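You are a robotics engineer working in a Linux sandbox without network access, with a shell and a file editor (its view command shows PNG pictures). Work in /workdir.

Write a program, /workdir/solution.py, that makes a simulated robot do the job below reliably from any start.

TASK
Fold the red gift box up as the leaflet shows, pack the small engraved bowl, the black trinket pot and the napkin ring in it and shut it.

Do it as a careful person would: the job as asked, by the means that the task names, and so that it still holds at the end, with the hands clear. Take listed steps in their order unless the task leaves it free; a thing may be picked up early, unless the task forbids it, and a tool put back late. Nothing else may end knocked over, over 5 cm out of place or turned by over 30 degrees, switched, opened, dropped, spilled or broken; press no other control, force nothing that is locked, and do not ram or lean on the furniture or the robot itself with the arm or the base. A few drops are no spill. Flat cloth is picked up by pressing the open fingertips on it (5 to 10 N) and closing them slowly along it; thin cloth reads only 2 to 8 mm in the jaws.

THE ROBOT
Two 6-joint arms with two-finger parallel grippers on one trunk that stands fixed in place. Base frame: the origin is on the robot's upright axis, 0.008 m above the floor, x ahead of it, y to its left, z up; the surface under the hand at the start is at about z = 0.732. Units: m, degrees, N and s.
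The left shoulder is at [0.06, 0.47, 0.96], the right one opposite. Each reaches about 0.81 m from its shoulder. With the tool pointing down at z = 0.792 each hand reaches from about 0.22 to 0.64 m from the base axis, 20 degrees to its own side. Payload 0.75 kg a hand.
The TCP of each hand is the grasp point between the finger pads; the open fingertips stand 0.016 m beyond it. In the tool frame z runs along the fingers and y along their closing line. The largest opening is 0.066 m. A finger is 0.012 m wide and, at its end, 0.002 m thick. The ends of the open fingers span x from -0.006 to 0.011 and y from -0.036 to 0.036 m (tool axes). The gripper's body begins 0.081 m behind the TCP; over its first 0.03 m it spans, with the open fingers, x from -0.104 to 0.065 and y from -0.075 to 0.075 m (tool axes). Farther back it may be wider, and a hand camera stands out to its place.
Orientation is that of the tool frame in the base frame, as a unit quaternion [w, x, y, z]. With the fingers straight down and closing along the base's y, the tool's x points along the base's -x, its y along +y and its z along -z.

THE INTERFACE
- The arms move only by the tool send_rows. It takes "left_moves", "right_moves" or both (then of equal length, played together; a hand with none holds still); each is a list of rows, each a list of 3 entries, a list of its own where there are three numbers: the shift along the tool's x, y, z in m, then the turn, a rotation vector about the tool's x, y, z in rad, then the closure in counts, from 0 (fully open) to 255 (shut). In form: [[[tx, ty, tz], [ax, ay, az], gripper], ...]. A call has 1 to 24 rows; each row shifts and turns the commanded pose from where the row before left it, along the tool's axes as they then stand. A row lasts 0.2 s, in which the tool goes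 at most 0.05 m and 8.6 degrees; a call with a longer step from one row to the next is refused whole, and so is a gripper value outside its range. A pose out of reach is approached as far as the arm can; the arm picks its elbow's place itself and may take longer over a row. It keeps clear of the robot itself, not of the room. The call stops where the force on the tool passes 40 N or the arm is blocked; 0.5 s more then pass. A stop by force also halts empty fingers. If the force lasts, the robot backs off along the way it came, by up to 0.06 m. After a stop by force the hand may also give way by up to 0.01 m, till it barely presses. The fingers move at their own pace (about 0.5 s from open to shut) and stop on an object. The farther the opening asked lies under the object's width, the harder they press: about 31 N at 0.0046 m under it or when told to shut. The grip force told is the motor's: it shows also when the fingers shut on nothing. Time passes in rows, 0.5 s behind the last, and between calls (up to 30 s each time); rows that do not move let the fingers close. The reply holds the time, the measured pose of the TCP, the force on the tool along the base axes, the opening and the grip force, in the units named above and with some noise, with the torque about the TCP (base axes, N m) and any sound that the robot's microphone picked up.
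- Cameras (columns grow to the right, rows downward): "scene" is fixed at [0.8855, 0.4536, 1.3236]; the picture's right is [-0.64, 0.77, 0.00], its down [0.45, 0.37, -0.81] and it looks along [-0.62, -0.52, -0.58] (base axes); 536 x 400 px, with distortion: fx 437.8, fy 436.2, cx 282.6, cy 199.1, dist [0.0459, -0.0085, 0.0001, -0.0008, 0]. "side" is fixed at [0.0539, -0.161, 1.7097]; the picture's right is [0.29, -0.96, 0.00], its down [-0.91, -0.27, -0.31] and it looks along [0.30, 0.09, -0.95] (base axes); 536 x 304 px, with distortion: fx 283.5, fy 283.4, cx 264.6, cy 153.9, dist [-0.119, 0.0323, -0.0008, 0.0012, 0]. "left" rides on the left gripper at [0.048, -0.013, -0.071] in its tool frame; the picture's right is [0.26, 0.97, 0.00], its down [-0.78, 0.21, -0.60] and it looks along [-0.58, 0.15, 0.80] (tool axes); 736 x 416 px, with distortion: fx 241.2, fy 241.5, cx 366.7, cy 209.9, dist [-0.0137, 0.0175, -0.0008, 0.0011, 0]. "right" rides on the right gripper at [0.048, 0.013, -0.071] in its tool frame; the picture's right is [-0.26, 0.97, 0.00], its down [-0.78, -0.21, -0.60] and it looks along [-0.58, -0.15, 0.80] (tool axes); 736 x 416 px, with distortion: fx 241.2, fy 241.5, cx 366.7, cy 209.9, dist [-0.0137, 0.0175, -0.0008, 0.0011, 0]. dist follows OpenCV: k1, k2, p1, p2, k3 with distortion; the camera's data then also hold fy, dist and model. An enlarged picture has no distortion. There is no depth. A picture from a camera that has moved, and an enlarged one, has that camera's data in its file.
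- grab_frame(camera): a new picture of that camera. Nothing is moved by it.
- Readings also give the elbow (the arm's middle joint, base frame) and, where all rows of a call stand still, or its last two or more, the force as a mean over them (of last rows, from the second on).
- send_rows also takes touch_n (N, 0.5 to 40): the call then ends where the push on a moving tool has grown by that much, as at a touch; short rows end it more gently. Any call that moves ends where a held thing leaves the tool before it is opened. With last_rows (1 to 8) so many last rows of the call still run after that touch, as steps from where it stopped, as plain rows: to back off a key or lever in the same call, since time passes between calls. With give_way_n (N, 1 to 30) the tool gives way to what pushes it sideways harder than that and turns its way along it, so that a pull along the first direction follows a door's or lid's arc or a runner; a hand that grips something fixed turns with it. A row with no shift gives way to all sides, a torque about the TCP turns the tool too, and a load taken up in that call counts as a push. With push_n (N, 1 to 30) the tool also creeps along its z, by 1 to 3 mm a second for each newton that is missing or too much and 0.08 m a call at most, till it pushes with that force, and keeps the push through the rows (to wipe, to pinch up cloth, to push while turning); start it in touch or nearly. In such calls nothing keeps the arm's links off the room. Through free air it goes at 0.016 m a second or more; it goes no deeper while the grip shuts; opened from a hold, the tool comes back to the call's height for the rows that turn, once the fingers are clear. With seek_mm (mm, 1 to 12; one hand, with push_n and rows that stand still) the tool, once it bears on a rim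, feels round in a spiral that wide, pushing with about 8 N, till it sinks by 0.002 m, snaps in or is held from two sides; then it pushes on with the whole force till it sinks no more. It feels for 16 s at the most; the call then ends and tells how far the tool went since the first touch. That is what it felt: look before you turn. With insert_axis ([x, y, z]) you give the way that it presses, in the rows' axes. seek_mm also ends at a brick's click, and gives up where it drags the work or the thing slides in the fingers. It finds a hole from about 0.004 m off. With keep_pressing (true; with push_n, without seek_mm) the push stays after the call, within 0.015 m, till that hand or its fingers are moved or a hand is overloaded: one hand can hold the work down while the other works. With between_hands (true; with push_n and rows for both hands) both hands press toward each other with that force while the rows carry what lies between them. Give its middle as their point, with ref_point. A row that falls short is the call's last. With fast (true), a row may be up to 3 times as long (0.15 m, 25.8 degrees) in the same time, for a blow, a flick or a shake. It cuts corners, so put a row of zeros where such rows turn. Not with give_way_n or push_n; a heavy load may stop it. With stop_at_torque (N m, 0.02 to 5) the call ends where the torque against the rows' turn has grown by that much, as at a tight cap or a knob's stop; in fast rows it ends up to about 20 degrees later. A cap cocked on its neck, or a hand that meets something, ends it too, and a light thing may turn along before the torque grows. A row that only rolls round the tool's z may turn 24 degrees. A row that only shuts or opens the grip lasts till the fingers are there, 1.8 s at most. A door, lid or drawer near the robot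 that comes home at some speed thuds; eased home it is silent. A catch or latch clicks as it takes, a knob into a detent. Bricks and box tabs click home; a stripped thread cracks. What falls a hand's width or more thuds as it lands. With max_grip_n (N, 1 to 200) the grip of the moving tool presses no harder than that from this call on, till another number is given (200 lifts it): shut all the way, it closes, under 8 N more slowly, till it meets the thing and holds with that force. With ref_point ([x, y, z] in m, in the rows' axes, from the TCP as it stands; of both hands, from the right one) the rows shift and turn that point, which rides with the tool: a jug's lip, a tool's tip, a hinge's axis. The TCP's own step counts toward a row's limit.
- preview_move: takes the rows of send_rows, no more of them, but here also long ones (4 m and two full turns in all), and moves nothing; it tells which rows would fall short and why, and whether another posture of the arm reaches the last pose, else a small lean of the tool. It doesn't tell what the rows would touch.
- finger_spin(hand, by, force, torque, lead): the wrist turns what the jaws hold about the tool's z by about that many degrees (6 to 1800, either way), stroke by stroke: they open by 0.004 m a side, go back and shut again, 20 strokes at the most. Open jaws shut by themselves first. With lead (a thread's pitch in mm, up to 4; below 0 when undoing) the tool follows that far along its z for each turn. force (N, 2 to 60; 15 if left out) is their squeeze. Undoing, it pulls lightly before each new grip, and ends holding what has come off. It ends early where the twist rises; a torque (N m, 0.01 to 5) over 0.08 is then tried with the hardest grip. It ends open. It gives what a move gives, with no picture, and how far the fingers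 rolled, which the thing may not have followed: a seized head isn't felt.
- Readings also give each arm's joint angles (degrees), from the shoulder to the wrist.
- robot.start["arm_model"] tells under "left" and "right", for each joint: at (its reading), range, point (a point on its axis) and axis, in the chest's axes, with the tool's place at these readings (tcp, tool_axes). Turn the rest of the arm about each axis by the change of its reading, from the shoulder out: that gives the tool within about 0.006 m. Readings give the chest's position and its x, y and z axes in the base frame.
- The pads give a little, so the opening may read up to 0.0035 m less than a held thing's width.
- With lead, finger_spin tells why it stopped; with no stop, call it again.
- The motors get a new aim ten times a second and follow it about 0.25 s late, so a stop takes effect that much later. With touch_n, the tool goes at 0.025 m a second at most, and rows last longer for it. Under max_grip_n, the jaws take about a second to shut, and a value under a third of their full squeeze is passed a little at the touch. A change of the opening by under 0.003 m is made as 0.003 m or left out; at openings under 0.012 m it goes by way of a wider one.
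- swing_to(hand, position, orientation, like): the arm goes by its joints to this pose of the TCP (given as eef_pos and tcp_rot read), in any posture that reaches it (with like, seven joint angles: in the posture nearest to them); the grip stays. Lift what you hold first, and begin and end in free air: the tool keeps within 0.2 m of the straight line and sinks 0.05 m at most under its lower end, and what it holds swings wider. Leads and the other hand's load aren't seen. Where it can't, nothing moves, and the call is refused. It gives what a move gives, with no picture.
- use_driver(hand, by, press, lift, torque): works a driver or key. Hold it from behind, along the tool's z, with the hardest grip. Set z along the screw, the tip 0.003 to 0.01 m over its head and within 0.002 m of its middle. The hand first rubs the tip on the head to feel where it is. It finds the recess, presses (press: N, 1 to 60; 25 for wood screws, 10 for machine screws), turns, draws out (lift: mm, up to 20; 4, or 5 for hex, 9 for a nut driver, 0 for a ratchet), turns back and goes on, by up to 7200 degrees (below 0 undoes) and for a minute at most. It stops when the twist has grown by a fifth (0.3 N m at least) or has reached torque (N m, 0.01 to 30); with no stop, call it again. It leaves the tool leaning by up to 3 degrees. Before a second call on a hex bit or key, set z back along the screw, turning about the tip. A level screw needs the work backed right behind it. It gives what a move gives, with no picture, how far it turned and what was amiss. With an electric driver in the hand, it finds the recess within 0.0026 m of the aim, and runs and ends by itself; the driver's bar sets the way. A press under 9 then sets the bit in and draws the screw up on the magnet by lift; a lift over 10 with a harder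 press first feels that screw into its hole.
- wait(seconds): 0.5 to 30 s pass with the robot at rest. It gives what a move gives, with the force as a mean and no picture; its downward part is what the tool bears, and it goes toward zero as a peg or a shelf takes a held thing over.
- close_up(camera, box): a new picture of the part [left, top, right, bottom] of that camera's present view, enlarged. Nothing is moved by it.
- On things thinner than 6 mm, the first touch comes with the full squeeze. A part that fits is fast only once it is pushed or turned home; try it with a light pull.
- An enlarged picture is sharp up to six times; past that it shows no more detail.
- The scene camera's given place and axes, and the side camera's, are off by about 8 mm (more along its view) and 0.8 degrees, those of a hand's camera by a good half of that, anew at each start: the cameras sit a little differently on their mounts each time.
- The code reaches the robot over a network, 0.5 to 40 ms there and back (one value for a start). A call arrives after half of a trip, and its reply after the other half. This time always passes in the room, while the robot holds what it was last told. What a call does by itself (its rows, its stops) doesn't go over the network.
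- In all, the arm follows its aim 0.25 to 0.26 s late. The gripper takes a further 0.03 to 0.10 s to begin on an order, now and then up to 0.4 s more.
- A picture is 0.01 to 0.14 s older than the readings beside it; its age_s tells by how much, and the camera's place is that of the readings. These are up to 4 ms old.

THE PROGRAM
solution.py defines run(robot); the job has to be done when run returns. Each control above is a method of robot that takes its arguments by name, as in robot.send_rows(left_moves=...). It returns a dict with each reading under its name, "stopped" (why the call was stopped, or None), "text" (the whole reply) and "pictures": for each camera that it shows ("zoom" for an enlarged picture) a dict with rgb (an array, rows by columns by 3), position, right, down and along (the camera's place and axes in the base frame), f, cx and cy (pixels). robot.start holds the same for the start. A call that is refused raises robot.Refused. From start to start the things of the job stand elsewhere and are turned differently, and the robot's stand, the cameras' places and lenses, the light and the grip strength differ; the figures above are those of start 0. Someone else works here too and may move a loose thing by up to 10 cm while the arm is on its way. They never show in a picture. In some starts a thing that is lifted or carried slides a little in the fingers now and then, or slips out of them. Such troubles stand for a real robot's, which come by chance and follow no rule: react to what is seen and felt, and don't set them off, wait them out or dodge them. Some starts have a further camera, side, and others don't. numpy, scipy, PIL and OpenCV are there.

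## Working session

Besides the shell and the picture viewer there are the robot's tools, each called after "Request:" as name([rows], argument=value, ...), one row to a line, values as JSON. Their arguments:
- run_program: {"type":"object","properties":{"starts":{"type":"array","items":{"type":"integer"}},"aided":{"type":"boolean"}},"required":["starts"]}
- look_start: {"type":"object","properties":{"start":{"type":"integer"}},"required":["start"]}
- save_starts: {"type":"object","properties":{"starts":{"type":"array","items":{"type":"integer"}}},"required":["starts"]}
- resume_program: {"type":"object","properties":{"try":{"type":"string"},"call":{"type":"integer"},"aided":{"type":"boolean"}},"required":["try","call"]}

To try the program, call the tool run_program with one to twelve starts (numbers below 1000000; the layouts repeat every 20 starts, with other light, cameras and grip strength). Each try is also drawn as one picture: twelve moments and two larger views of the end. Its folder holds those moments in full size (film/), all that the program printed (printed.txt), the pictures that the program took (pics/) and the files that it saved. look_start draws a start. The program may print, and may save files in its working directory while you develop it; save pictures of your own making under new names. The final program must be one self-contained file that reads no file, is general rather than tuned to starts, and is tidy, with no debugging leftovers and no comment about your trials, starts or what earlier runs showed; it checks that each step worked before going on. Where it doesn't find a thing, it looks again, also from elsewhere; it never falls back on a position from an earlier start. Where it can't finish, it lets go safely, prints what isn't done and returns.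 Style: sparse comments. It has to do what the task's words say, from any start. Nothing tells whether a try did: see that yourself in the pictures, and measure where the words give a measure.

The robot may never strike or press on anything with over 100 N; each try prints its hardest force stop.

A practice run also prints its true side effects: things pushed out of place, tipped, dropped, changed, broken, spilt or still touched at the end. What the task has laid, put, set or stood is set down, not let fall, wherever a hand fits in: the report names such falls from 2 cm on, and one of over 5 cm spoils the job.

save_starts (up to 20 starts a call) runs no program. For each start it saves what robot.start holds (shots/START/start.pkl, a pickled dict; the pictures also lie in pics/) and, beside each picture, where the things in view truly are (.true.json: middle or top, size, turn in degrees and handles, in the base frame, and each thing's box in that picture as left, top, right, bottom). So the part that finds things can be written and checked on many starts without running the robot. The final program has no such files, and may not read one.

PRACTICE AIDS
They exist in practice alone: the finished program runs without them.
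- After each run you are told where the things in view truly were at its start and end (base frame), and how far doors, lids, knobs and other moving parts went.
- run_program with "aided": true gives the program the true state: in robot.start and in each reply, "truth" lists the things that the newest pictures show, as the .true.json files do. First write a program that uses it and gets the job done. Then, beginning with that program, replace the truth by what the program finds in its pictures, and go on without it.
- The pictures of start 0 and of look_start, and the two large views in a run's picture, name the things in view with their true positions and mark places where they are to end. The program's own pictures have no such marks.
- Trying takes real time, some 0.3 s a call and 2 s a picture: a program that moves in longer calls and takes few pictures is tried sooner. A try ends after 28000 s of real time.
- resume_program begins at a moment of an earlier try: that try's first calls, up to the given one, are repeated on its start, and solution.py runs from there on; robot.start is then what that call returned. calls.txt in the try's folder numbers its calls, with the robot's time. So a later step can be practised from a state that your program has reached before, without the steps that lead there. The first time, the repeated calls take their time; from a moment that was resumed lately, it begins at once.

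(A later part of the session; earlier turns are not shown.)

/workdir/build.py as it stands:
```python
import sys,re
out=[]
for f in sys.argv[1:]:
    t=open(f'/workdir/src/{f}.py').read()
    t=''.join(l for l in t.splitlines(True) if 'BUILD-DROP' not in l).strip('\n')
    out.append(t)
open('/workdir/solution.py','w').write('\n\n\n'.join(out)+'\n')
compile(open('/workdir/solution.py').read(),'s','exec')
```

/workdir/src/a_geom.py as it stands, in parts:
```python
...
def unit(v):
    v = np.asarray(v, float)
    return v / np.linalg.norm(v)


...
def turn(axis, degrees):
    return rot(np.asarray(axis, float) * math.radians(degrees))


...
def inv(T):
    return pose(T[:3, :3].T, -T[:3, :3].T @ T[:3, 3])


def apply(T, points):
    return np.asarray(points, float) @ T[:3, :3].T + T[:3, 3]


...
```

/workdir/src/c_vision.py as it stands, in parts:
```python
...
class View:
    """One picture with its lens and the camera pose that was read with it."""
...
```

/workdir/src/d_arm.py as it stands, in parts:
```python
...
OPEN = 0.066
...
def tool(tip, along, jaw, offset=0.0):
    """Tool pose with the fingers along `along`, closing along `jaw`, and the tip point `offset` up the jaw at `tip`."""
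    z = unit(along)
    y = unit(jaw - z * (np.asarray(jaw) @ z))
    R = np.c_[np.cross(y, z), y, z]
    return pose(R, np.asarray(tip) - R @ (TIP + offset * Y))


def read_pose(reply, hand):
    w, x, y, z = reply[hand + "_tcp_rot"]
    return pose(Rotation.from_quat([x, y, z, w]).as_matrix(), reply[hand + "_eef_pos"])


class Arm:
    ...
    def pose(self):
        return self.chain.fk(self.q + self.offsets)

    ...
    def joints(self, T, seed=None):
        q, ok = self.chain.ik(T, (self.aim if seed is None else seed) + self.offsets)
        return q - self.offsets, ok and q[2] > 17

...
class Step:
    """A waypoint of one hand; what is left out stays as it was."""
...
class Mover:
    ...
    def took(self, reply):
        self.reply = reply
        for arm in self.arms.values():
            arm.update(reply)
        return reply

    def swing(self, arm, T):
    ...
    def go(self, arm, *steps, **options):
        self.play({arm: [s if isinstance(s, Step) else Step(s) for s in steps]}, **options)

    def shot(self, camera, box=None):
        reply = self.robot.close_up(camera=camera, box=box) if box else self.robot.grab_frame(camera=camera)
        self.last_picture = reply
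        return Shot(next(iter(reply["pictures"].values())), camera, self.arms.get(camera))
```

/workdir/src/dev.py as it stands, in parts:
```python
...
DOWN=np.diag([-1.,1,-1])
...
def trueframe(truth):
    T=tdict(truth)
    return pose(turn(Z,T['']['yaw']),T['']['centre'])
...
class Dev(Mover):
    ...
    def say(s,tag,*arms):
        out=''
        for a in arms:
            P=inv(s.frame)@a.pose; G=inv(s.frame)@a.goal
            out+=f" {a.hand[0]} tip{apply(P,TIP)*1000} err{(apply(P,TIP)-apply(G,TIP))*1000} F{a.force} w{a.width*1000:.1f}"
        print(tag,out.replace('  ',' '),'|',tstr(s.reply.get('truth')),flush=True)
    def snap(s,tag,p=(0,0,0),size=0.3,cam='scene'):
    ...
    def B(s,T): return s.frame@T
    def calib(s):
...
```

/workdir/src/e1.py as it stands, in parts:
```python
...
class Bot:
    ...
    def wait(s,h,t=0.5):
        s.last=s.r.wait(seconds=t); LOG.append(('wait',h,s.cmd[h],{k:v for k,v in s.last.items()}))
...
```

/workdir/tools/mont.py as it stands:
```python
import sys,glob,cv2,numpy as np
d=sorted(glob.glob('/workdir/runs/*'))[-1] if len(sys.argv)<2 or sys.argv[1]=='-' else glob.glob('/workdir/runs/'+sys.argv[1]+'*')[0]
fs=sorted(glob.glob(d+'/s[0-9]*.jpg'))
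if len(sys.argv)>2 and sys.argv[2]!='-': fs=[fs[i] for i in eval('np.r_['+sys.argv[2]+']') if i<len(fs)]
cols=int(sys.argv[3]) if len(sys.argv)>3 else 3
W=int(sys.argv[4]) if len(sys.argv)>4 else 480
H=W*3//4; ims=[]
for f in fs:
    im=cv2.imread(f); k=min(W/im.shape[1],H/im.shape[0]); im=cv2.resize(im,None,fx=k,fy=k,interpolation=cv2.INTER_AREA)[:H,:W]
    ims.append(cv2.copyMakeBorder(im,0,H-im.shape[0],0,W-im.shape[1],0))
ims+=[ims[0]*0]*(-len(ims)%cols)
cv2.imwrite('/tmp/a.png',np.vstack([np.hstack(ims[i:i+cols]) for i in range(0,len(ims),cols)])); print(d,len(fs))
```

View /workdir/shots/12/pics/000_left.png

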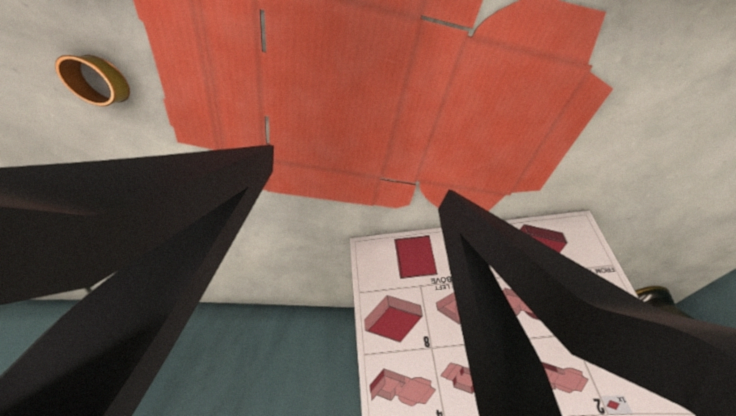

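```bash
cd /workdir && cat shots/12/pics/000_left.true.json | python3 -c "
import json,sys
d=json.load(sys.stdin)
for t in d['things']: print({k:v for k,v in t.items() if k!='box'})
"; ls runs/*/pics | head -80; tail -30 runs/011_start12/printed.txt
```

```text
{'name': 'red gift box', 'centre': [0.377, -0.009, 0.747], 'size': [0.193, 0.173, 0.003], 'yaw': 2.0, 'tilt': 0, 'foot_top_z': [0.746, 0.749]}
{'name': 'small engraved bowl', 'centre': [0.304, -0.256, 0.758], 'size': [0.055, 0.055, 0.025], 'yaw': -94.0, 'tilt': 0, 'foot_top_z': [0.746, 0.77]}
{'name': 'red gift box inside', 'top': [0.377, -0.007, 0.749], 'size': [0.166, 0.136], 'yaw': 2.0}
{'name': 'black trinket pot', 'centre': [0.556, -0.155, 0.758], 'size': [0.052, 0.052, 0.025], 'yaw': 83.0, 'tilt': 0, 'foot_top_z': [0.746, 0.771]}
{'name': 'napkin ring', 'centre': [0.416, -0.265, 0.757], 'size': [0.046, 0.046, 0.023], 'yaw': -2.0, 'tilt': 0, 'foot_top_z': [0.746, 0.768]}
{'name': 'red gift box inner wall', 'centre': [0.383, -0.181, 0.747], 'handles': [[0.384, -0.199, 0.747]], 'moves': 'turns', 'axis': [-1.0, -0.04, 0.0], 'pivot': [0.382, -0.155, 0.747], 'now': -0.0, 'shut_open': [90.0, 0.0]}
{'name': 'red gift box back wall', 'centre': [0.373, 0.105, 0.747], 'moves': 'turns', 'axis': [1.0, 0.04, 0.0], 'pivot': [0.374, 0.078, 0.747], 'now': -0.0, 'shut_open': [90.0, 0.0]}
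{'name': 'red gift box left side', 'centre': [0.254, -0.013, 0.747], 'moves': 'turns', 'axis': [-0.04, 1.0, 0.0], 'pivot': [0.281, -0.012, 0.747], 'now': 0.0, 'shut_open': [90.0, 0.0]}
{'name': 'red gift box wall top', 'centre': [0.382, -0.152, 0.747], 'moves': 'turns', 'axis': [-1.0, -0.04, 0.0], 'pivot': [0.382, -0.148, 0.747], 'now': -0.0, 'shut_open': [90.0, 0.0]}
{'name': 'red gift box left back ear', 'centre': [0.25, 0.1, 0.747], 'handles': [[0.26, 0.123, 0.747]], 'moves': 'turns', 'axis': [1.0, 0.04, 0.0], 'pivot': [0.25, 0.07, 0.747], 'now': 0.0, 'shut_open': [90.0, 0.0]}
{'name': 'red gift box front wall', 'centre': [0.381, -0.122, 0.747], 'moves': 'turns', 'axis': [-1.0, -0.04, 0.0], 'pivot': [0.38, -0.095, 0.747], 'now': -0.0, 'shut_open': [90.0, 0.0]}
{'name': 'red gift box right side', 'centre': [0.5, -0.004, 0.747], 'moves': 'turns', 'axis': [0.04, -1.0, 0.0], 'pivot': [0.473, -0.005, 0.747], 'now': 0.0, 'shut_open': [90.0, 0.0]}
{'name': 'red gift box right back ear', 'centre': [0.496, 0.108, 0.747], 'handles': [[0.491, 0.131, 0.747]], 'moves': 'turns', 'axis': [1.0, 0.04, 0.0], 'pivot': [0.498, 0.079, 0.747], 'now': 0.0, 'shut_open': [90.0, 0.0]}
{'name': 'red gift box left front ear', 'centre': [0.258, -0.125, 0.747], 'handles': [[0.269, -0.148, 0.747]], 'moves': 'turns', 'axis': [-1.0, -0.04, 0.0], 'pivot': [0.256, -0.096, 0.747], 'now': -0.0, 'shut_open': [90.0, 0.0]}
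{'name': 'red gift box right front ear', 'centre': [0.504, -0.117, 0.747], 'handles': [[0.5, -0.14, 0.747]], 'moves': 'turns', 'axis': [-1.0, -0.04, 0.0], 'pivot': [0.504, -0.087, 0.747], 'now': -0.0, 'shut_open': [90.0, 0.0]}
{'name': 'red gift box lid', 'centre': [0.369, 0.213, 0.747], 'moves': 'turns', 'axis': [1.0, 0.04, 0.0], 'pivot': [0.372, 0.131, 0.747], 'now': 0.0, 'shut_open': [90.0, 0.0]}
runs/002_start6/pics:
000_left.json
000_left.png
000_right.json
000_right.png
000_scene.json
000_scene.png
000_side.json
000_side.png
001_zoom.json
001_zoom.png
002_zoom.json
002_zoom.png
003_zoom.json
003_zoom.png
004_zoom.json
004_zoom.png
005_zoom.json
005_zoom.png

runs/003_start6/pics:
000_left.json
000_left.png
000_right.json
000_right.png
000_scene.json
000_scene.png
000_side.json
000_side.png
001_zoom.json
001_zoom.png
002_zoom.json
002_zoom.png
003_zoom.json
003_zoom.png
004_zoom.json
004_zoom.png
005_zoom.json
005_zoom.png
006_zoom.json
006_zoom.png
007_zoom.json
007_zoom.png
008_zoom.json
008_zoom.png
009_zoom.json
009_zoom.png
010_zoom.json
010_zoom.png
011_zoom.json
011_zoom.png
012_zoom.json
012_zoom.png
013_zoom.json
013_zoom.png
014_zoom.json
014_zoom.png
015_zoom.json
015_zoom.png
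016_zoom.json
016_zoom.png
017_zoom.json
017_zoom.png
018_zoom.json
018_zoom.png
019_zoom.json
019_zoom.png
020_zoom.json
020_zoom.png

runs/004_start6/pics:
000_left.json
000_left.png
000_right.json
000_right.png
000_scene.json
000_scene.png
000_side.json
000_side.png
003_left.json
-0.004 err [-0.2   1.93  3.84] lag [ 0.28  0.69 -0.29  0.74 -0.65 -1.07] lead [-1.   1.   0.1  1.  -1.  -1. ] F [-9.1  6.9 21.8] [0.61, 0.5, -0.07] 0.0655
-0.006 err [-0.1   2.12  5.62] lag [ 0.25  1.09 -0.43  1.19 -0.72 -1.86] lead [-1.   1.  -0.1  1.  -1.  -1. ] F [-11.1   6.7  24.9] [0.78, 0.5, 0.06] 0.0652
wait err [-0.01  2.13  5.62] lag [ 0.25  1.08 -0.41  1.2  -0.72 -1.88] lead [-1.   1.  -0.1  1.  -1.  -1. ] F [-13.    6.8  24.6] [0.83, 0.46, 0.09] 0.0652
-0.004 err [-0.22  2.05  4.14] lag [ 0.3  -1.17 -0.25  0.57 -0.32 -1.05] lead [-1.  -1.   0.1 -1.   1.   1. ] F [-1.7  0.5  4.1] [0.18, 0.1, 0.17] 0.0655
-0.002 err [-0.42  1.75  2.32] lag [ 0.18 -1.45 -0.22  0.21  0.03 -0.45] lead [-1.  -1.   0.4 -1.   1.   1. ] F [ 1.6  0.3 -2.1] [-0.02, 0.07, -0.01] 0.0658
0 err [-0.87  1.88  0.5 ] lag [ 0.12 -1.77 -0.09  0.28  0.17 -0.23] lead [-1.  -1.   0.6 -1.   1.   1. ] F [ 2.3  1.  -3.6] [-0.01, -0.01, 0.04] 0.066
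0.002 err [-0.39  1.9   0.17] lag [ 0.05 -1.76 -0.08  0.1   0.46 -0.07] lead [-1.  -1.   0.7 -1.   1.   1. ] F [ 2.3  0.9 -5.3] [0.06, -0.12, 0.09] 0.066
again err [-1.43  0.86  1.05] lag [ 0.08  0.17 -0.18  0.38 -0.48 -0.54] lead [-1.   1.   0.5  1.  -1.  -1. ] F [-5.2  1.2 11.4] [0.24, 0.18, -0.03] 0.0656
-0.002 err [-1.31  2.77  1.03] lag [ 0.7   0.21 -0.37  0.69 -0.5  -0.22] lead [ 1.  1. -0.  1. -1.  1.] F [-6.2  5.3 13.6] [0.36, 0.25, -0.13] 0.0658
-0.004 err [-0.49  4.68  0.92] lag [ 1.06  0.13 -0.43  0.99 -0.66 -1.12] lead [ 1.   1.  -0.5  1.  -1.   1. ] F [-11.9   9.   16.5] [0.53, 0.34, 0.17] 0.066
-0.008 err [-0.15  8.28  0.99] lag [ 1.67  0.21 -0.67  1.38 -0.74 -1.37] lead [ 1.  1. -1.  1. -1.  1.] F [-14.1  15.6  20.5] [0.75, 0.46, 0.25] 0.066
-0.012 err [ 0.49 11.58  0.84] lag [ 2.14  0.28 -0.7   1.82 -0.66 -1.99] lead [ 1.  1. -1.  1. -1.  1.] F [-17.3  22.   26. ] [1.07, 0.56, 0.31] 0.066
air err [ 0.95 -0.9   0.28] lag [ 0.15 -0.79  0.87 -0.08 -0.78  0.17] lead [ 1.   1.   1.  -1.  -1.   0.9] F [ 0.1 -1.   2.1] [0.05, 0.13, 0.0] 0.0
0.003 err [ 0.54 -0.3  -0.24] lag [ 0.16 -0.7   0.58 -0.08 -0.58  0.17] lead [ 1.   1.   1.  -1.  -1.   0.9] F [ 1.4 -1.2  2. ] [0.11, 0.09, 0.0] 0.0
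0.001 err [0.25 0.1  0.35] lag [ 0.12 -0.5   0.31  0.03 -0.44  0.08] lead [ 1.   1.   1.  -1.  -1.   0.9] F [ 1.3 -1.7  4.6] [0.11, 0.17, -0.02] 0.0
-0.001 err [0.25 0.1  2.35] lag [ 0.12 -0.29  0.31  0.03 -0.66  0.08] lead [ 1.   1.   1.  -1.  -1.   0.9] F [0.3 0.6 4.9] [0.12, 0.14, 0.0] 0.0
-0.002 err [0.35 0.01 3.35] lag [ 0.12 -0.2   0.36  0.03 -0.8   0.08] lead [ 1.   1.   1.  -1.  -1.   0.9] F [ 2.1 -0.9 12.4] [0.16, 0.3, -0.01] 0.0
-0.003 err [0.35 0.01 4.35] lag [ 0.12 -0.1   0.36  0.03 -0.9   0.08] lead [ 1.   1.   1.  -1.  -1.   0.9] F [ 1.   1.6 12.6] [0.21, 0.33, 0.0] 0.0
-0.004 err [ 0.45 -0.09  5.35] lag [ 0.13 -0.01  0.41  0.03 -1.04  0.08] lead [ 1.   1.   1.  -1.  -1.   0.9] F [ 0.1  0.4 12.7] [0.25, 0.32, -0.06] 0.0
-0.006 err [ 0.45 -0.1   7.25] lag [ 0.13  0.19  0.39  0.03 -1.24  0.08] lead [ 1.   1.   1.  -1.  -1.   0.9] F [-1.7  2.6 16. ] [0.26, 0.33, -0.02] 0.0
wait err [ 0.65 -0.4   7.22] lag [ 0.14  0.29  0.2  -0.01 -0.89  0.12] lead [ 1.   1.   1.  -1.  -1.   0.9] F [-0.9  1.  17.1] [0.26, 0.34, -0.03] 0.0
-0.004 err [ 0.37 -0.11  5.57] lag [ 0.1  -2.08 -0.59  0.09  0.59  0.02] lead [ 1.  -1.   1.  -1.   1.   0.9] F [ 4.9 -8.2 -0.4] [0.09, 0.11, -0.02] 0.0
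-0.002 err [0.26 0.08 3.57] lag [ 0.14 -2.3  -0.58 -0.02  0.74  0.12] lead [ 1.  -1.   1.  -1.   1.   0.9] F [ 3.7 -4.8 -1.8] [-0.12, -0.11, -0.02] 0.0
0 err [-0.14  0.78  1.6 ] lag [ 0.13 -2.53 -0.56  0.02  0.69 -0.02] lead [ 1.  -1.   1.  -1.   1.   0.9] F [ 3.7 -3.9 -4.1] [-0.12, -0.09, 0.02] 0.0
0.002 err [-0.74  1.68 -0.46] lag [ 0.13 -2.71 -0.67  0.06  0.7   0.07] lead [ 1.  -1.   0.9 -1.   1.   0.9] F [ 3.4 -4.3 -4.8] [-0.11, -0.13, 0.0] 0.0
again err [-1.03 -0.11  2.32] lag [ 0.01 -0.   -0.26 -0.01 -0.12 -0.01] lead [ 1.   1.   1.  -1.  -1.   0.9] F [-1.5  1.6  9.9] [0.21, 0.18, -0.02] 0.0
-0.002 err [0.4  0.21 2.25] lag [ 0.14 -0.3  -0.48  0.03 -0.23  0.11] lead [ 1.  1. -1. -1.  1.  1.] F [-3.9  6.7  6.2] [0.08, 0.09, -0.02] 0.0
-0.004 err [1.02 1.52 2.33] lag [ 0.3  -0.1  -0.87 -0.05  0.06  0.32] lead [ 1.  1. -1. -1.  1.  1.] F [-5.   7.2  5.5] [0.01, 0.02, -0.05] 0.0
-0.008 err [2.2  1.85 2.51] lag [ 0.41 -0.06 -0.93 -0.01  0.23  0.4 ] lead [ 1.  1. -1. -1.  1.  1.] F [-5.   8.3  3.7] [-0.08, -0.05, -0.02] 0.0
-0.012 err [2.79 1.19 2.3 ] lag [ 0.41 -0.26 -0.59  0.    0.08  0.4 ] lead [ 1.  1. -1. -1.  1.  1.] F [-4.6  8.7  4.1] [-0.12, -0.05, -0.03] 0.0
```

```bash
cd /workdir && cat >> src/dev.py <<'E'
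    def resync(s):
        for a in s.arms.values():
            a.command=read_pose(s.reply,a.hand); a.aim=a.q.copy(); a.lead=np.zeros(6); a.press=np.zeros(3)
    def home(s,*arms):
        for a in arms or (s.left,s.right):
            sg=1 if a is s.left else -1
            s.swing(a,pose(turn(Z,-45*sg)@DOWN,[0.3,0.3*sg,0.98]))
def mm(*p): return np.array(p,float)/1000
def lean(dx,dy):
    "direction of the fingers when the hand leans toward +x by dx and toward +y by dy degrees"
    return -unit([math.tan(math.radians(dx)),math.tan(math.radians(dy)),1])
def low(T,off):
    "shift so that the lowest corner of the tip takes the place of its middle"
    T=T.copy(); T[:3,3]+=T[:3,0]*0.006*np.sign(T[2,0])*min(1,abs(T[2,0])*10); return T
E
cat > src/x.py <<'E'
def run(robot):
    s=Dev(robot); s.calib(); L,R=s.left,s.right
    H=lambda z:s.B(low(tool(mm(-30,60,z),lean(-10,40),X),0))
    s.go(L,Step(H(80),opening=0),H(10),Step(H(1),speed=.004),Step(force=[0,0,-6]),Step()); s.say('hold',L)
    def F(r,th,dz=0,tilt=10):
        p=mm(96.5+r*math.cos(math.radians(th)),-20,r*math.sin(math.radians(th))-1.6+dz)
        return s.B(low(tool(p,lean(tilt,-35),-X,-OPEN/2),0))
    s.go(R,F(59,0,80),F(59,0,10),Step(F(59,0,0),speed=.003),Step()); s.say('down',R); s.snap('down',(.13,-.02,.02),.15); s.snap('down',cam='right')
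    s.go(R,Step(F(54,0),speed=.002),Step()); s.say('54',R)
    s.go(R,Step(F(50,0),speed=.002),Step()); s.say('50',R); s.snap('in',cam='right')
    for th in (5,10,20,35,50):
        s.go(R,Step(F(50,th),speed=.003),Step()); s.say(th,R)
        if th in(10,35): s.snap(th,(.13,-.02,.02),.15); s.snap(th,cam='right')
    for top in (70,90,110,130,150,170):
        s.go(R,*[Step(F(42,th),speed=.008) for th in range(60,top+1,10)],Step()); s.say(f'top{top}',R)
        if top in(90,150): s.snap(top,(.1,-.02,.02),.2)
        s.go(R,*[Step(F(42,th),speed=.008) for th in range(top,50,-10)],Step(F(70,25),speed=.008)); s.say('back',R)
        s.took(robot.wait(seconds=5)); s.say('wait',R)
    s.took(robot.wait(seconds=30)); s.say('wait',R)
    s.go(R,F(70,25,100)); s.go(L,Step(H(80),force=[0,0,0]))
E
python3 build.py a_geom b_model c_vision d_arm e_track dev x
```

```text
(no output)
```

Request:
run_program(starts=[12], aided=true)

```text
start 12: the program ran to its end; ended at 169 s after 69 calls; force stops 0; side effects: none; picture: runs/012_start12/film.png
truly, at the start (base frame, m): red gift box middle [0.377, -0.009, 0.747], turned 2.0 degrees; small engraved bowl middle [0.304, -0.256, 0.758], turned -94.0 degrees; red gift box inside top [0.377, -0.007, 0.749], turned 2.0 degrees; black trinket pot middle [0.556, -0.155, 0.758], turned 83.0 degrees; napkin ring middle [0.416, -0.265, 0.757], turned -2.0 degrees; red gift box inner wall middle [0.383, -0.181, 0.747], turned to -0.0 degrees (shut 90.0, open 0.0); red gift box back wall middle [0.373, 0.105, 0.747], turned to -0.0 degrees (shut 90.0, open 0.0); red gift box left side middle [0.254, -0.013, 0.747], turned to 0.0 degrees (shut 90.0, open 0.0); red gift box wall top middle [0.382, -0.152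, 0.747], turned to -0.0 degrees (shut 90.0, open 0.0); red gift box left back ear middle [0.25, 0.1, 0.747], turned to 0.0 degrees (shut 90.0, open 0.0); red gift box front wall middle [0.381, -0.122, 0.747], turned to -0.0 degrees (shut 90.0, open 0.0); red gift box right side middle [0.5, -0.004, 0.747], turned to 0.0 degrees (shut 90.0, open 0.0); red gift box right back ear middle [0.496, 0.108, 0.747], turned to 0.0 degrees (shut 90.0, open 0.0); red gift box left front ear middle [0.258, -0.125, 0.747], turned to -0.0 degrees (shut 90.0, open 0.0); red gift box right front ear middle [0.504, -0.117, 0.747], turned to -0.0 degrees (shut 90.0, open 0.0); red gift box lid middle [0.369, 0.213, 0.747], turned to 0.0 degrees (shut 90.0, open 0.0)
truly, at the end (base frame, m): red gift box middle [0.376, -0.008, 0.747], turned 2.0 degrees; small engraved bowl middle [0.304, -0.256, 0.758], turned -94.0 degrees; red gift box inside top [0.376, -0.006, 0.749], turned 2.0 degrees; black trinket pot middle [0.556, -0.155, 0.758], turned 83.0 degrees; napkin ring middle [0.416, -0.265, 0.757], turned -2.0 degrees; red gift box back wall middle [0.372, 0.105, 0.747], turned to 0.0 degrees (shut 90.0, open 0.0); red gift box left back ear middle [0.249, 0.1, 0.747], turned to 0.0 degrees (shut 90.0, open 0.0); red gift box left side middle [0.253, -0.012, 0.747], turned to 0.0 degrees (shut 90.0, open 0.0); red gift box right side middle [0.499, -0.004, 0.747], turned to 0.0 degrees (shut 90.0, open 0.0); red gift box right front ear middle [0.503, -0.116, 0.747], turned to 0.0 degrees (shut 90.0, open 0.0); red gift box lid middle [0.368, 0.213, 0.747], turned to -0.0 degrees (shut 90.0, open 0.0); red gift box right back ear middle [0.495, 0.109, 0.747], turned to 0.0 degrees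 (shut 90.0, open 0.0); red gift box front wall middle [0.38, -0.121, 0.747], turned to 0.0 degrees (shut 90.0, open 0.0); red gift box left lid wing middle [0.256, 0.213, 0.747], turned to 0.0 degrees (shut 90.0, open 0.0); red gift box left front ear middle [0.257, -0.125, 0.747], turned to 0.0 degrees (shut 90.0, open 0.0); red gift box wall top middle [0.381, -0.151, 0.747], turned to 0.0 degrees (shut 90.0, open 0.0)
truly, parts that move: red gift box inner wall turns from 90 (shut) to 0 (open) degrees: -0 at the start, -0 to -0 on the way, 0 at the end; red gift box back wall turns from 90 (shut) to 0 (open) degrees: -0 at the start, -0 to -0 on the way, 0 at the end; red gift box left side turns from 90 (shut) to 0 (open) degrees: 0 at the start, 0 to 0 on the way, 0 at the end; red gift box wall top turns from 90 (shut) to 0 (open) degrees: -0 at the start, -0 to -0 on the way, 0 at the end; red gift box left back ear turns from 90 (shut) to 0 (open) degrees: 0 at the start, 0 to 0 on the way, 0 at the end; red gift box front wall turns from 90 (shut) to 0 (open) degrees: -0 at the start, -0 to -0 on the way, 0 at the end; red gift box right side turns from 90 (shut) to 0 (open) degrees: 0 at the start, 0 to 0 on the way, 0 at the end; red gift box right back ear turns from 90 (shut) to 0 (open) degrees: 0 at the start, 0 to 0 on the way, 0 at the end
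[377, -9, 747] y2 t0
50  r tip[114.9 -18.5  7.5] err[ 1.1 -0.7 1.8] F[12.5 7.8 -4. ] w66.0 |  box[377, -9, 747] y2 t0
5  r tip[113.9 -18.1 11.2] err[ 0.3 -0.3 1.2] F[ 9.6 7.6 -3.9] w66.0 |  box[377, -9, 747] y2 t0
10  r tip[112.1 -18.8 14.6] err[-1. -1.  0.2] F[ 9.7 7.3 -3.8] w66.0 |  box[377, -9, 747] y2 t0
20  r tip[109.9 -18.8 22.7] err[-0.9 -1. -0.1] F[ 9.9 6.9 -3.9] w66.0 |  box[377, -9, 747] y2 t0
35  r tip[106.4 -17.1 35.6] err[1.6 0.7 1.2] F[ 9.4 7.9 -3.3] w66.0 |  box[377, -9, 747] y2 t0
50  r tip[ 95.8 -18.2 44.3] err[-0.2 -0.3 0.3] F[10.2 8.6 -3.5] w66.0 |  box[377, -9, 747] y2 t0
top70  r tip[ 78.5 -18.6 45.5] err[ 0.3 -0.8 0.4] F[ 9.6 6.5 -3.8] w66.0 |  box[377, -9, 747] y2 t0
back  r tip[127.1 -18.3 35.9] err[-0.2 -0.5 0.6] F[-11.3 -6.7  1.8] w66.0 |  box[377, -9, 747] y2 t0
wait  r tip[127.4 -18.2 36. ] err[ 0.1 -0.5 0.8] F[-10.4 -8.  2.4] w66.0 |  box[377, -9, 747] y2 t0
top90  r tip[ 64.5 -17.7 47.3] err[ 0.6 0.1 -0.4] F[ 7.6 6.4 -3.2] w66.0 |  box[377, -9, 747] y2 t0
back  r tip[126.5 -18.4 35.7] err[-0.8 -0.6 0.4] F[-10.4 -7.4  2. ] w66.0 |  box[377, -9, 747] y2 t0
wait  r tip[126.7 -18.3 35.7] err[-0.6 -0.5 0.4] F[-10.4 -7.6  1.3] w66.0 |  box[377, -9, 747] y2 t0
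top110  r tip[ 49.7 -18.7 44.9] err[ 0.2 -0.9 -0.2] F[ 8.  5.6 -3.2] w66.0 |  box[377, -9, 747] y2 t0
back  r tip[127.3 -17.6 34.6] err[ 0.  0.2 -0.6] F[-10.2 -7.  2.1] w66.0 |  box[377, -9, 747] y2 t0
wait  r tip[127.7 -17.8 34.8] err[ 0.5 -0. -0.4] F[-10.3 -7.7  1.9] w66.0 |  box[377, -9, 747] y2 t0
top130  r tip[ 36.2 -16.8 37.5] err[-0.6 1. -0.4] F[ 6.9 5.8 -3.2] w66.0 |  box[377, -9, 747] y2 t0
back  r tip[127.5 -17.5 35.4] err[0.2 0.3 0.1] F[-10.  -6.6  1.3] w66.0 |  box[377, -9, 747] y2 t0
wait  r tip[128.2 -17.7 35.5] err[0.9 0.1 0.2] F[-9.9 -6.6 1.4] w66.0 |  box[377, -9, 747] y2 t0
top150  r tip[ 26.9 -16.2 25. ] err[-0.6 1.6 -1.7] F[1.3 0.1 2. ] w66.0 |  box[377, -9, 747] y2 t0
back  r tip[125.9 -16.8 35. ] err[-1.4 1. -0.3] F[-10.6 -6.7  3.2] w66.0 |  box[377, -9, 747] y2 t0
wait  r tip[126. -16.8 34.9] err[-1.3 0.9 -0.4] F[-10.7 -6.1  1.1] w66.0 |  box[377, -9, 747] y2 t0
top170  r tip[ 21.7 -17.3 11.4] err[-0.8 0.5 -1.6] F[1.7 0.6 2.4] w66.0 |  box[377, -9, 747] y2 t0
back  r tip[126.7 -16.2 34.4] err[-0.6 1.6 -0.9] F[-10.6 -7.6  1.5] w66.0 |  box[377, -9, 747] y2 t0
wait  r tip[127.2 -16.4 34.2] err[-0.1 1.4 -1.1] F[-10.6 -7.6  1. ] w66.0 |  box[377, -9, 747] y2 t0
wait  r tip[127.4 -16.5 34.1] err[ 0.1 1.3 -1.2] F[-9.9 -7.3 1.3] w66.0 |  box[377, -9, 747] y2 t0
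```

```bash
cd /workdir && head -8 runs/012*/printed.txt; python3 tools/mont.py - - 3 520
```

```text
cal [2. 3. 5. 5. 2. 4. 3. 5. 4. 3. 4. 3.] [373.9  -5.6 745. ] [-0.1  0.6 -0.5 -0.4  1.9 -1.4] [-0.9  0.2  0.2  3.4  0.3  1. ]
STATE= ''
hold  l tip[-29.4 54.8  5.2] err[ 0.6 -0.6 0.4] F[0.3 0.8 8.6] w0.0 |  box[377, -9, 747] y2 t0
down  r tip[125.3 -19.1  8.5] err[ 2.4 -1.3 2.8] F[-6.8 -4.3 2.3] w66.0 |  box[377, -9, 747] y2 t0
54  r tip[117.5 -18.7  6.4] err[-0.3 -0.9 0.7] F[11.6 8.2 -3.3] w66.0 |  box[377, -9, 747] y2 t0
50  r tip[114.9 -18.5  7.5] err[ 1.1 -0.7 1.8] F[12.5 7.8 -4. ] w66.0 |  box[377, -9, 747] y2 t0
5  r tip[113.9 -18.1 11.2] err[ 0.3 -0.3 1.2] F[ 9.6 7.6 -3.9] w66.0 |  box[377, -9, 747] y2 t0
10  r tip[112.1 -18.8 14.6] err[-1. -1.  0.2] F[ 9.7 7.3 -3.8] w66.0 |  box[377, -9, 747] y2 t0
/workdir/runs/012_start12 9
```

View /tmp/a.png

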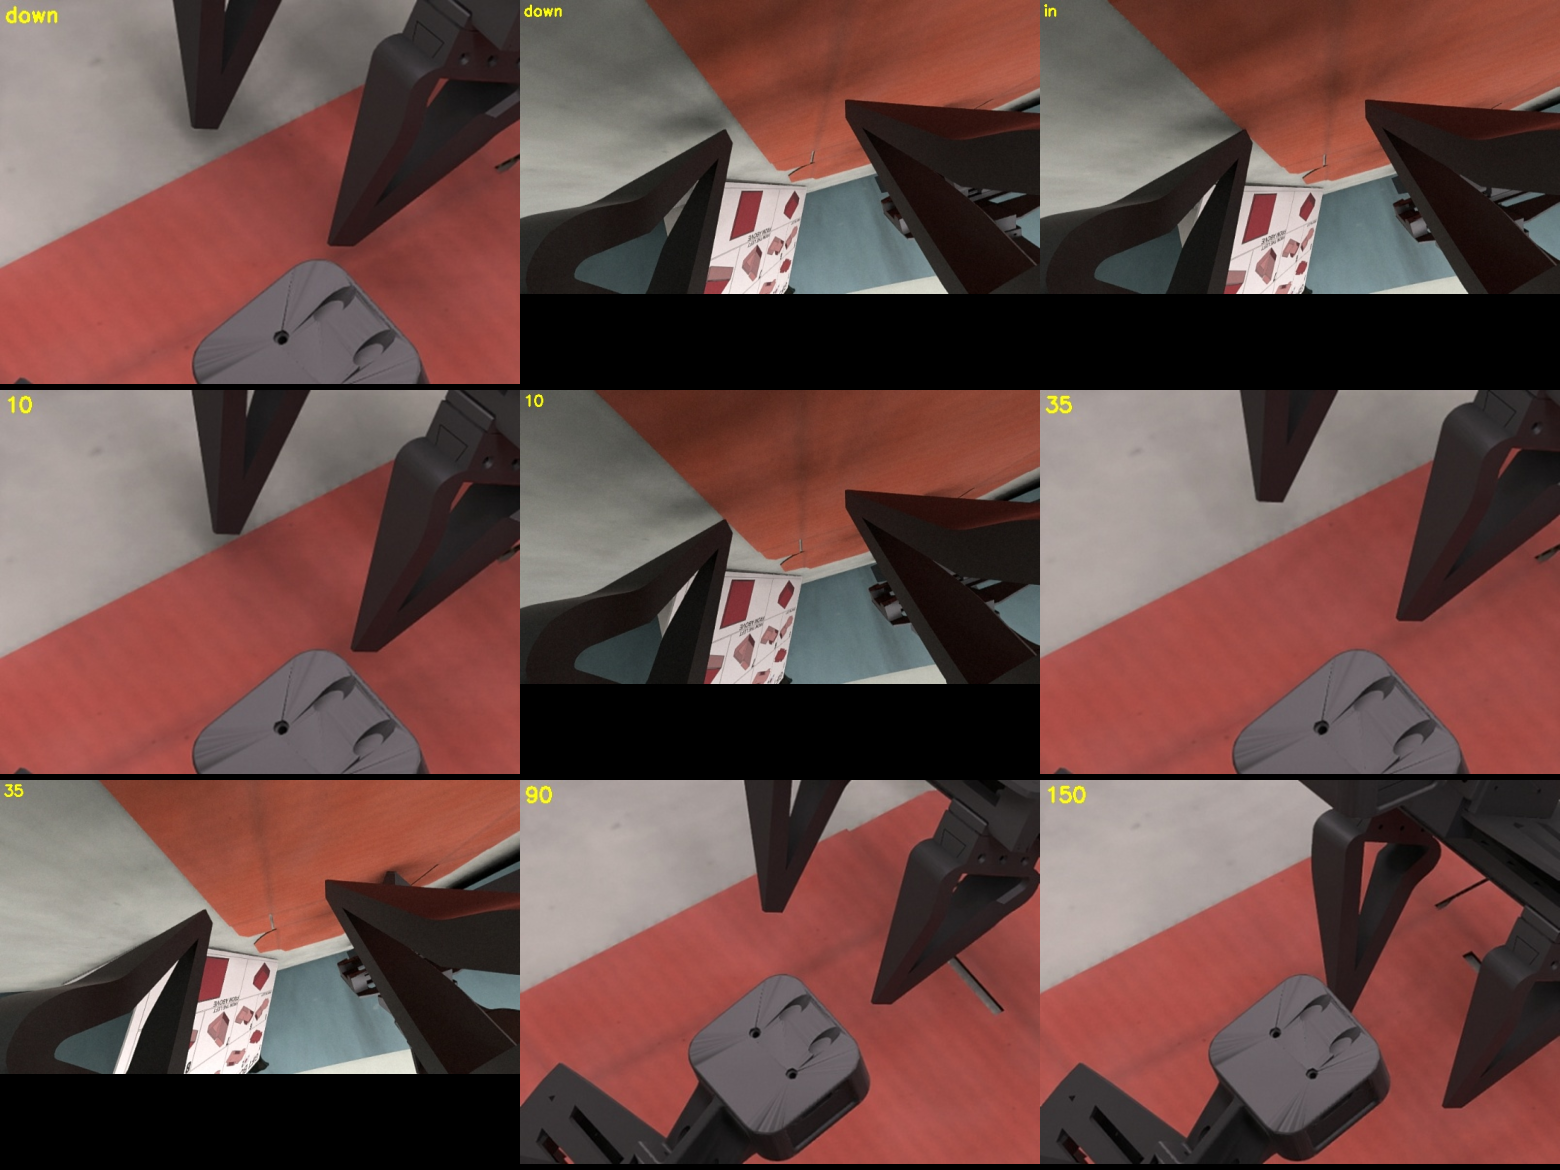

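```bash
cd /workdir && cat > src/x.py <<'E'
def run(robot):
    s=Dev(robot); s.frame=trueframe(robot.start['truth']); L,R=s.left,s.right
    s.home()
    v=View(robot.start['pictures']['scene']); eye=v.read[:3,3]; print(eye)
    out={}
    for a,sg in((R,-1),(L,1)):
        s.go(a,Step(pose(turn(Z,-80*sg)@DOWN,[0.42,0.33*sg+0.05*(sg>0)-0.07*(sg<0),0.83]),speed=.04))
        for w in (.066,.033,.012,0):
            s.go(a,Step(opening=w),Step(),Step(),Step()); 
            sh=s.snap(f'{a.hand} {w}',cam=a.hand); out[a.hand,w]=(s.last_picture['pictures'],a.width,a.nominal_mount)
            if a is R:
                sh=s.shot(a.hand,[230,110,520,274]); cv2.imwrite(f'z{int(w*1000)}.png',sh.view.rgb[...,::-1]); out['z',w]=(s.last_picture['pictures'],a.width,a.nominal_mount)
        s.home(a)
    p=np.array([0.4,0.1,0.88]); d=unit(eye-p); h=unit(np.cross(d,Z)); dn=np.cross(d,h)
    for w in (.066,0):
        for k,jaw in enumerate((h,d)):
            T=tool(p,dn,jaw)
            if not L.joints(T)[1]: T=tool(p,dn,-jaw)
            s.go(L,Step(T,opening=w,speed=.04),Step(),Step()); s.snap(f'{w} {k}',apply(inv(s.frame),p-dn*.08),.33); out['s',w,k]=(s.last_picture['pictures'],L.pose)
    pickle.dump(out,open('fing.pkl','wb'))
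E
python3 build.py a_geom b_model c_vision d_arm e_track dev x
```

```text
(no output)
```

Request:
run_program(starts=[12], aided=true)

```text
start 12: the program crashed; ended at 23 s after 26 calls; force stops 0; side effects: none; picture: runs/013_start12/film.png
truly, at the start (base frame, m): red gift box middle [0.377, -0.009, 0.747], turned 2.0 degrees; small engraved bowl middle [0.304, -0.256, 0.758], turned -94.0 degrees; red gift box inside top [0.377, -0.007, 0.749], turned 2.0 degrees; black trinket pot middle [0.556, -0.155, 0.758], turned 83.0 degrees; napkin ring middle [0.416, -0.265, 0.757], turned -2.0 degrees; red gift box inner wall middle [0.383, -0.181, 0.747], turned to -0.0 degrees (shut 90.0, open 0.0); red gift box back wall middle [0.373, 0.105, 0.747], turned to -0.0 degrees (shut 90.0, open 0.0); red gift box left side middle [0.254, -0.013, 0.747], turned to 0.0 degrees (shut 90.0, open 0.0); red gift box wall top middle [0.382, -0.152, 0.747], turned to -0.0 degrees (shut 90.0, open 0.0); red gift box left back ear middle [0.25, 0.1, 0.747], turned to 0.0 degrees (shut 90.0, open 0.0); red gift box front wall middle [0.381, -0.122, 0.747], turned to -0.0 degrees (shut 90.0, open 0.0); red gift box right side middle [0.5, -0.004, 0.747], turned to 0.0 degrees (shut 90.0, open 0.0); red gift box right back ear middle [0.496, 0.108, 0.747], turned to 0.0 degrees (shut 90.0, open 0.0); red gift box left front ear middle [0.258, -0.125, 0.747], turned to -0.0 degrees (shut 90.0, open 0.0); red gift box right front ear middle [0.504, -0.117, 0.747], turned to -0.0 degrees (shut 90.0, open 0.0); red gift box lid middle [0.369, 0.213, 0.747], turned to 0.0 degrees (shut 90.0, open 0.0)
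truly, at the end (base frame, m): red gift box middle [0.377, -0.009, 0.747], turned 2.0 degrees; small engraved bowl middle [0.304, -0.256, 0.758], turned -94.0 degrees; red gift box inside top [0.377, -0.007, 0.749], turned 2.0 degrees; black trinket pot middle [0.556, -0.155, 0.758], turned 83.0 degrees; napkin ring middle [0.416, -0.265, 0.757], turned -2.0 degrees; red gift box lid flap middle [0.366, 0.316, 0.747], turned to 0.0 degrees (shut 90.0, open 0.0); red gift box left lid wing middle [0.257, 0.212, 0.747], turned to 0.0 degrees (shut 90.0, open 0.0); red gift box lid middle [0.369, 0.213, 0.747], turned to 0.0 degrees (shut 90.0, open 0.0); red gift box inner wall middle [0.383, -0.181, 0.747], turned to -0.0 degrees (shut 90.0, open 0.0); red gift box wall top middle [0.382, -0.152, 0.747], turned to -0.0 degrees (shut 90.0, open 0.0); red gift box left front ear middle [0.258, -0.125, 0.747], turned to -0.0 degrees (shut 90.0, open 0.0); red gift box front wall middle [0.381, -0.122, 0.747], turned to -0.0 degrees (shut 90.0, open 0.0); red gift box right lid wing middle [0.482, 0.22, 0.747], turned to 0.0 degrees (shut 90.0, open 0.0); red gift box back wall middle [0.373, 0.105, 0.747], turned to -0.0 degrees (shut 90.0, open 0.0); red gift box left back ear middle [0.25, 0.1, 0.747], turned to 0.0 degrees (shut 90.0, open 0.0); leaflet middle [0.618, 0.286, 0.878], turned -70.0 degrees
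truly, parts that move: red gift box inner wall turns from 90 (shut) to 0 (open) degrees: -0 at the start, -0 to -0 on the way, -0 at the end; red gift box back wall turns from 90 (shut) to 0 (open) degrees: -0 at the start, -0 to -0 on the way, -0 at the end; red gift box left side turns from 90 (shut) to 0 (open) degrees: 0 at the start, 0 to 0 on the way, 0 at the end; red gift box wall top turns from 90 (shut) to 0 (open) degrees: -0 at the start, -0 to -0 on the way, -0 at the end; red gift box left back ear turns from 90 (shut) to 0 (open) degrees: 0 at the start, 0 to 0 on the way, 0 at the end; red gift box front wall turns from 90 (shut) to 0 (open) degrees: -0 at the start, -0 to -0 on the way, -0 at the end; red gift box right side turns from 90 (shut) to 0 (open) degrees: 0 at the start, 0 to 0 on the way, 0 at the end; red gift box right back ear turns from 90 (shut) to 0 (open) degrees: 0 at the start, 0 to 0 on the way, 0 at the end
[-0.3  0.4  1.9]
Traceback (most recent call last):
  File "solution.py", line 618, in run
    s.go(L,Step(T,opening=w,speed=.04),Step(),Step()); s.snap(f'{w} {k}',apply(inv(s.frame),p-dn*.08),.33); out['s',w,k]=(s.last_picture['pictures'],L.pose)
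    ~~~~^^^^^^^^^^^^^^^^^^^^^^^^^^^^^^^^^^^^^^^^^^^^^
  File "solution.py", line 373, in go
    self.play({arm: [s if isinstance(s, Step) else Step(s) for s in steps]}, **options)
    ~~~~~~~~~^^^^^^^^^^^^^^^^^^^^^^^^^^^^^^^^^^^^^^^^^^^^^^^^^^^^^^^^^^^^^^^^^^^^^^^^^^
  File "solution.py", line 356, in play
    commands[arm] = arm.lead_to(between(a, b, s), arm.press)
                    ~~~~~~~~~~~^^^^^^^^^^^^^^^^^^^^^^^^^^^^^
  File "solution.py", line 296, in lead_to
    raise Failed(f"the {self.hand} arm can't reach {np.round(T[:3, 3], 3)}")
<run_path>.Failed: the left arm can't reach [0.4 0.1 0.9]
```

```bash
cd /workdir && python3 - <<'E'
import cv2,numpy as np
d='runs/013_start12/'
ims=[cv2.imread(d+f'z{w}.png') for w in (66,33,12,0)]
print(ims[0].shape)
ims=[np.clip(255*(i/255.)**0.6,0,255).astype('uint8') for i in ims]
cv2.imwrite('/tmp/a.png',np.vstack([np.hstack(ims[:2]),np.hstack(ims[2:])]))
E
ls runs/013_start12/pics; cat runs/013_start12/pics/*zoom.json | head -c 700
```

```text
(416, 736, 3)
000_left.json
000_left.png
000_right.json
000_right.png
000_scene.json
000_scene.png
000_side.json
000_side.png
006_right.json
006_right.png
007_zoom.json
007_zoom.png
009_right.json
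009_right.png
010_zoom.json
010_zoom.png
012_right.json
012_right.png
013_zoom.json
013_zoom.png
016_right.json
016_right.png
017_zoom.json
017_zoom.png
021_left.json
021_left.png
024_left.json
024_left.png
026_left.json
026_left.png
028_left.json
028_left.png
{"position": [0.3974, -0.4459, 0.9012], "right": [-0.9068, 0.4216, -0.0007], "down": [0.3381, 0.7283, 0.5961], "along": [0.2519, 0.5403, -0.8029], "f": 610.2, "cx": 347.7, "cy": 252.9, "age_s": 0.049}{"position": [0.3988, -0.4457, 0.901], "right": [-0.9072, 0.4207, -0.0013], "down": [0.3368, 0.7281, 0.597], "along": [0.2521, 0.5411, -0.8023], "f": 610.2, "cx": 347.7, "cy": 252.9, "age_s": 0.025}{"position": [0.3988, -0.4458, 0.901], "right": [-0.9076, 0.4198, -0.0013], "down": [0.3361, 0.7284, 0.597], "along": [0.2515, 0.5414, -0.8023], "f": 610.2, "cx": 347.7, "cy": 252.9, "age_s": 0.044}{"position": [0.3989, -0.4459, 0.901], "right": [-0.908, 0.419, -0.0013], "down": [0.3354, 0.7287, 0.597
```

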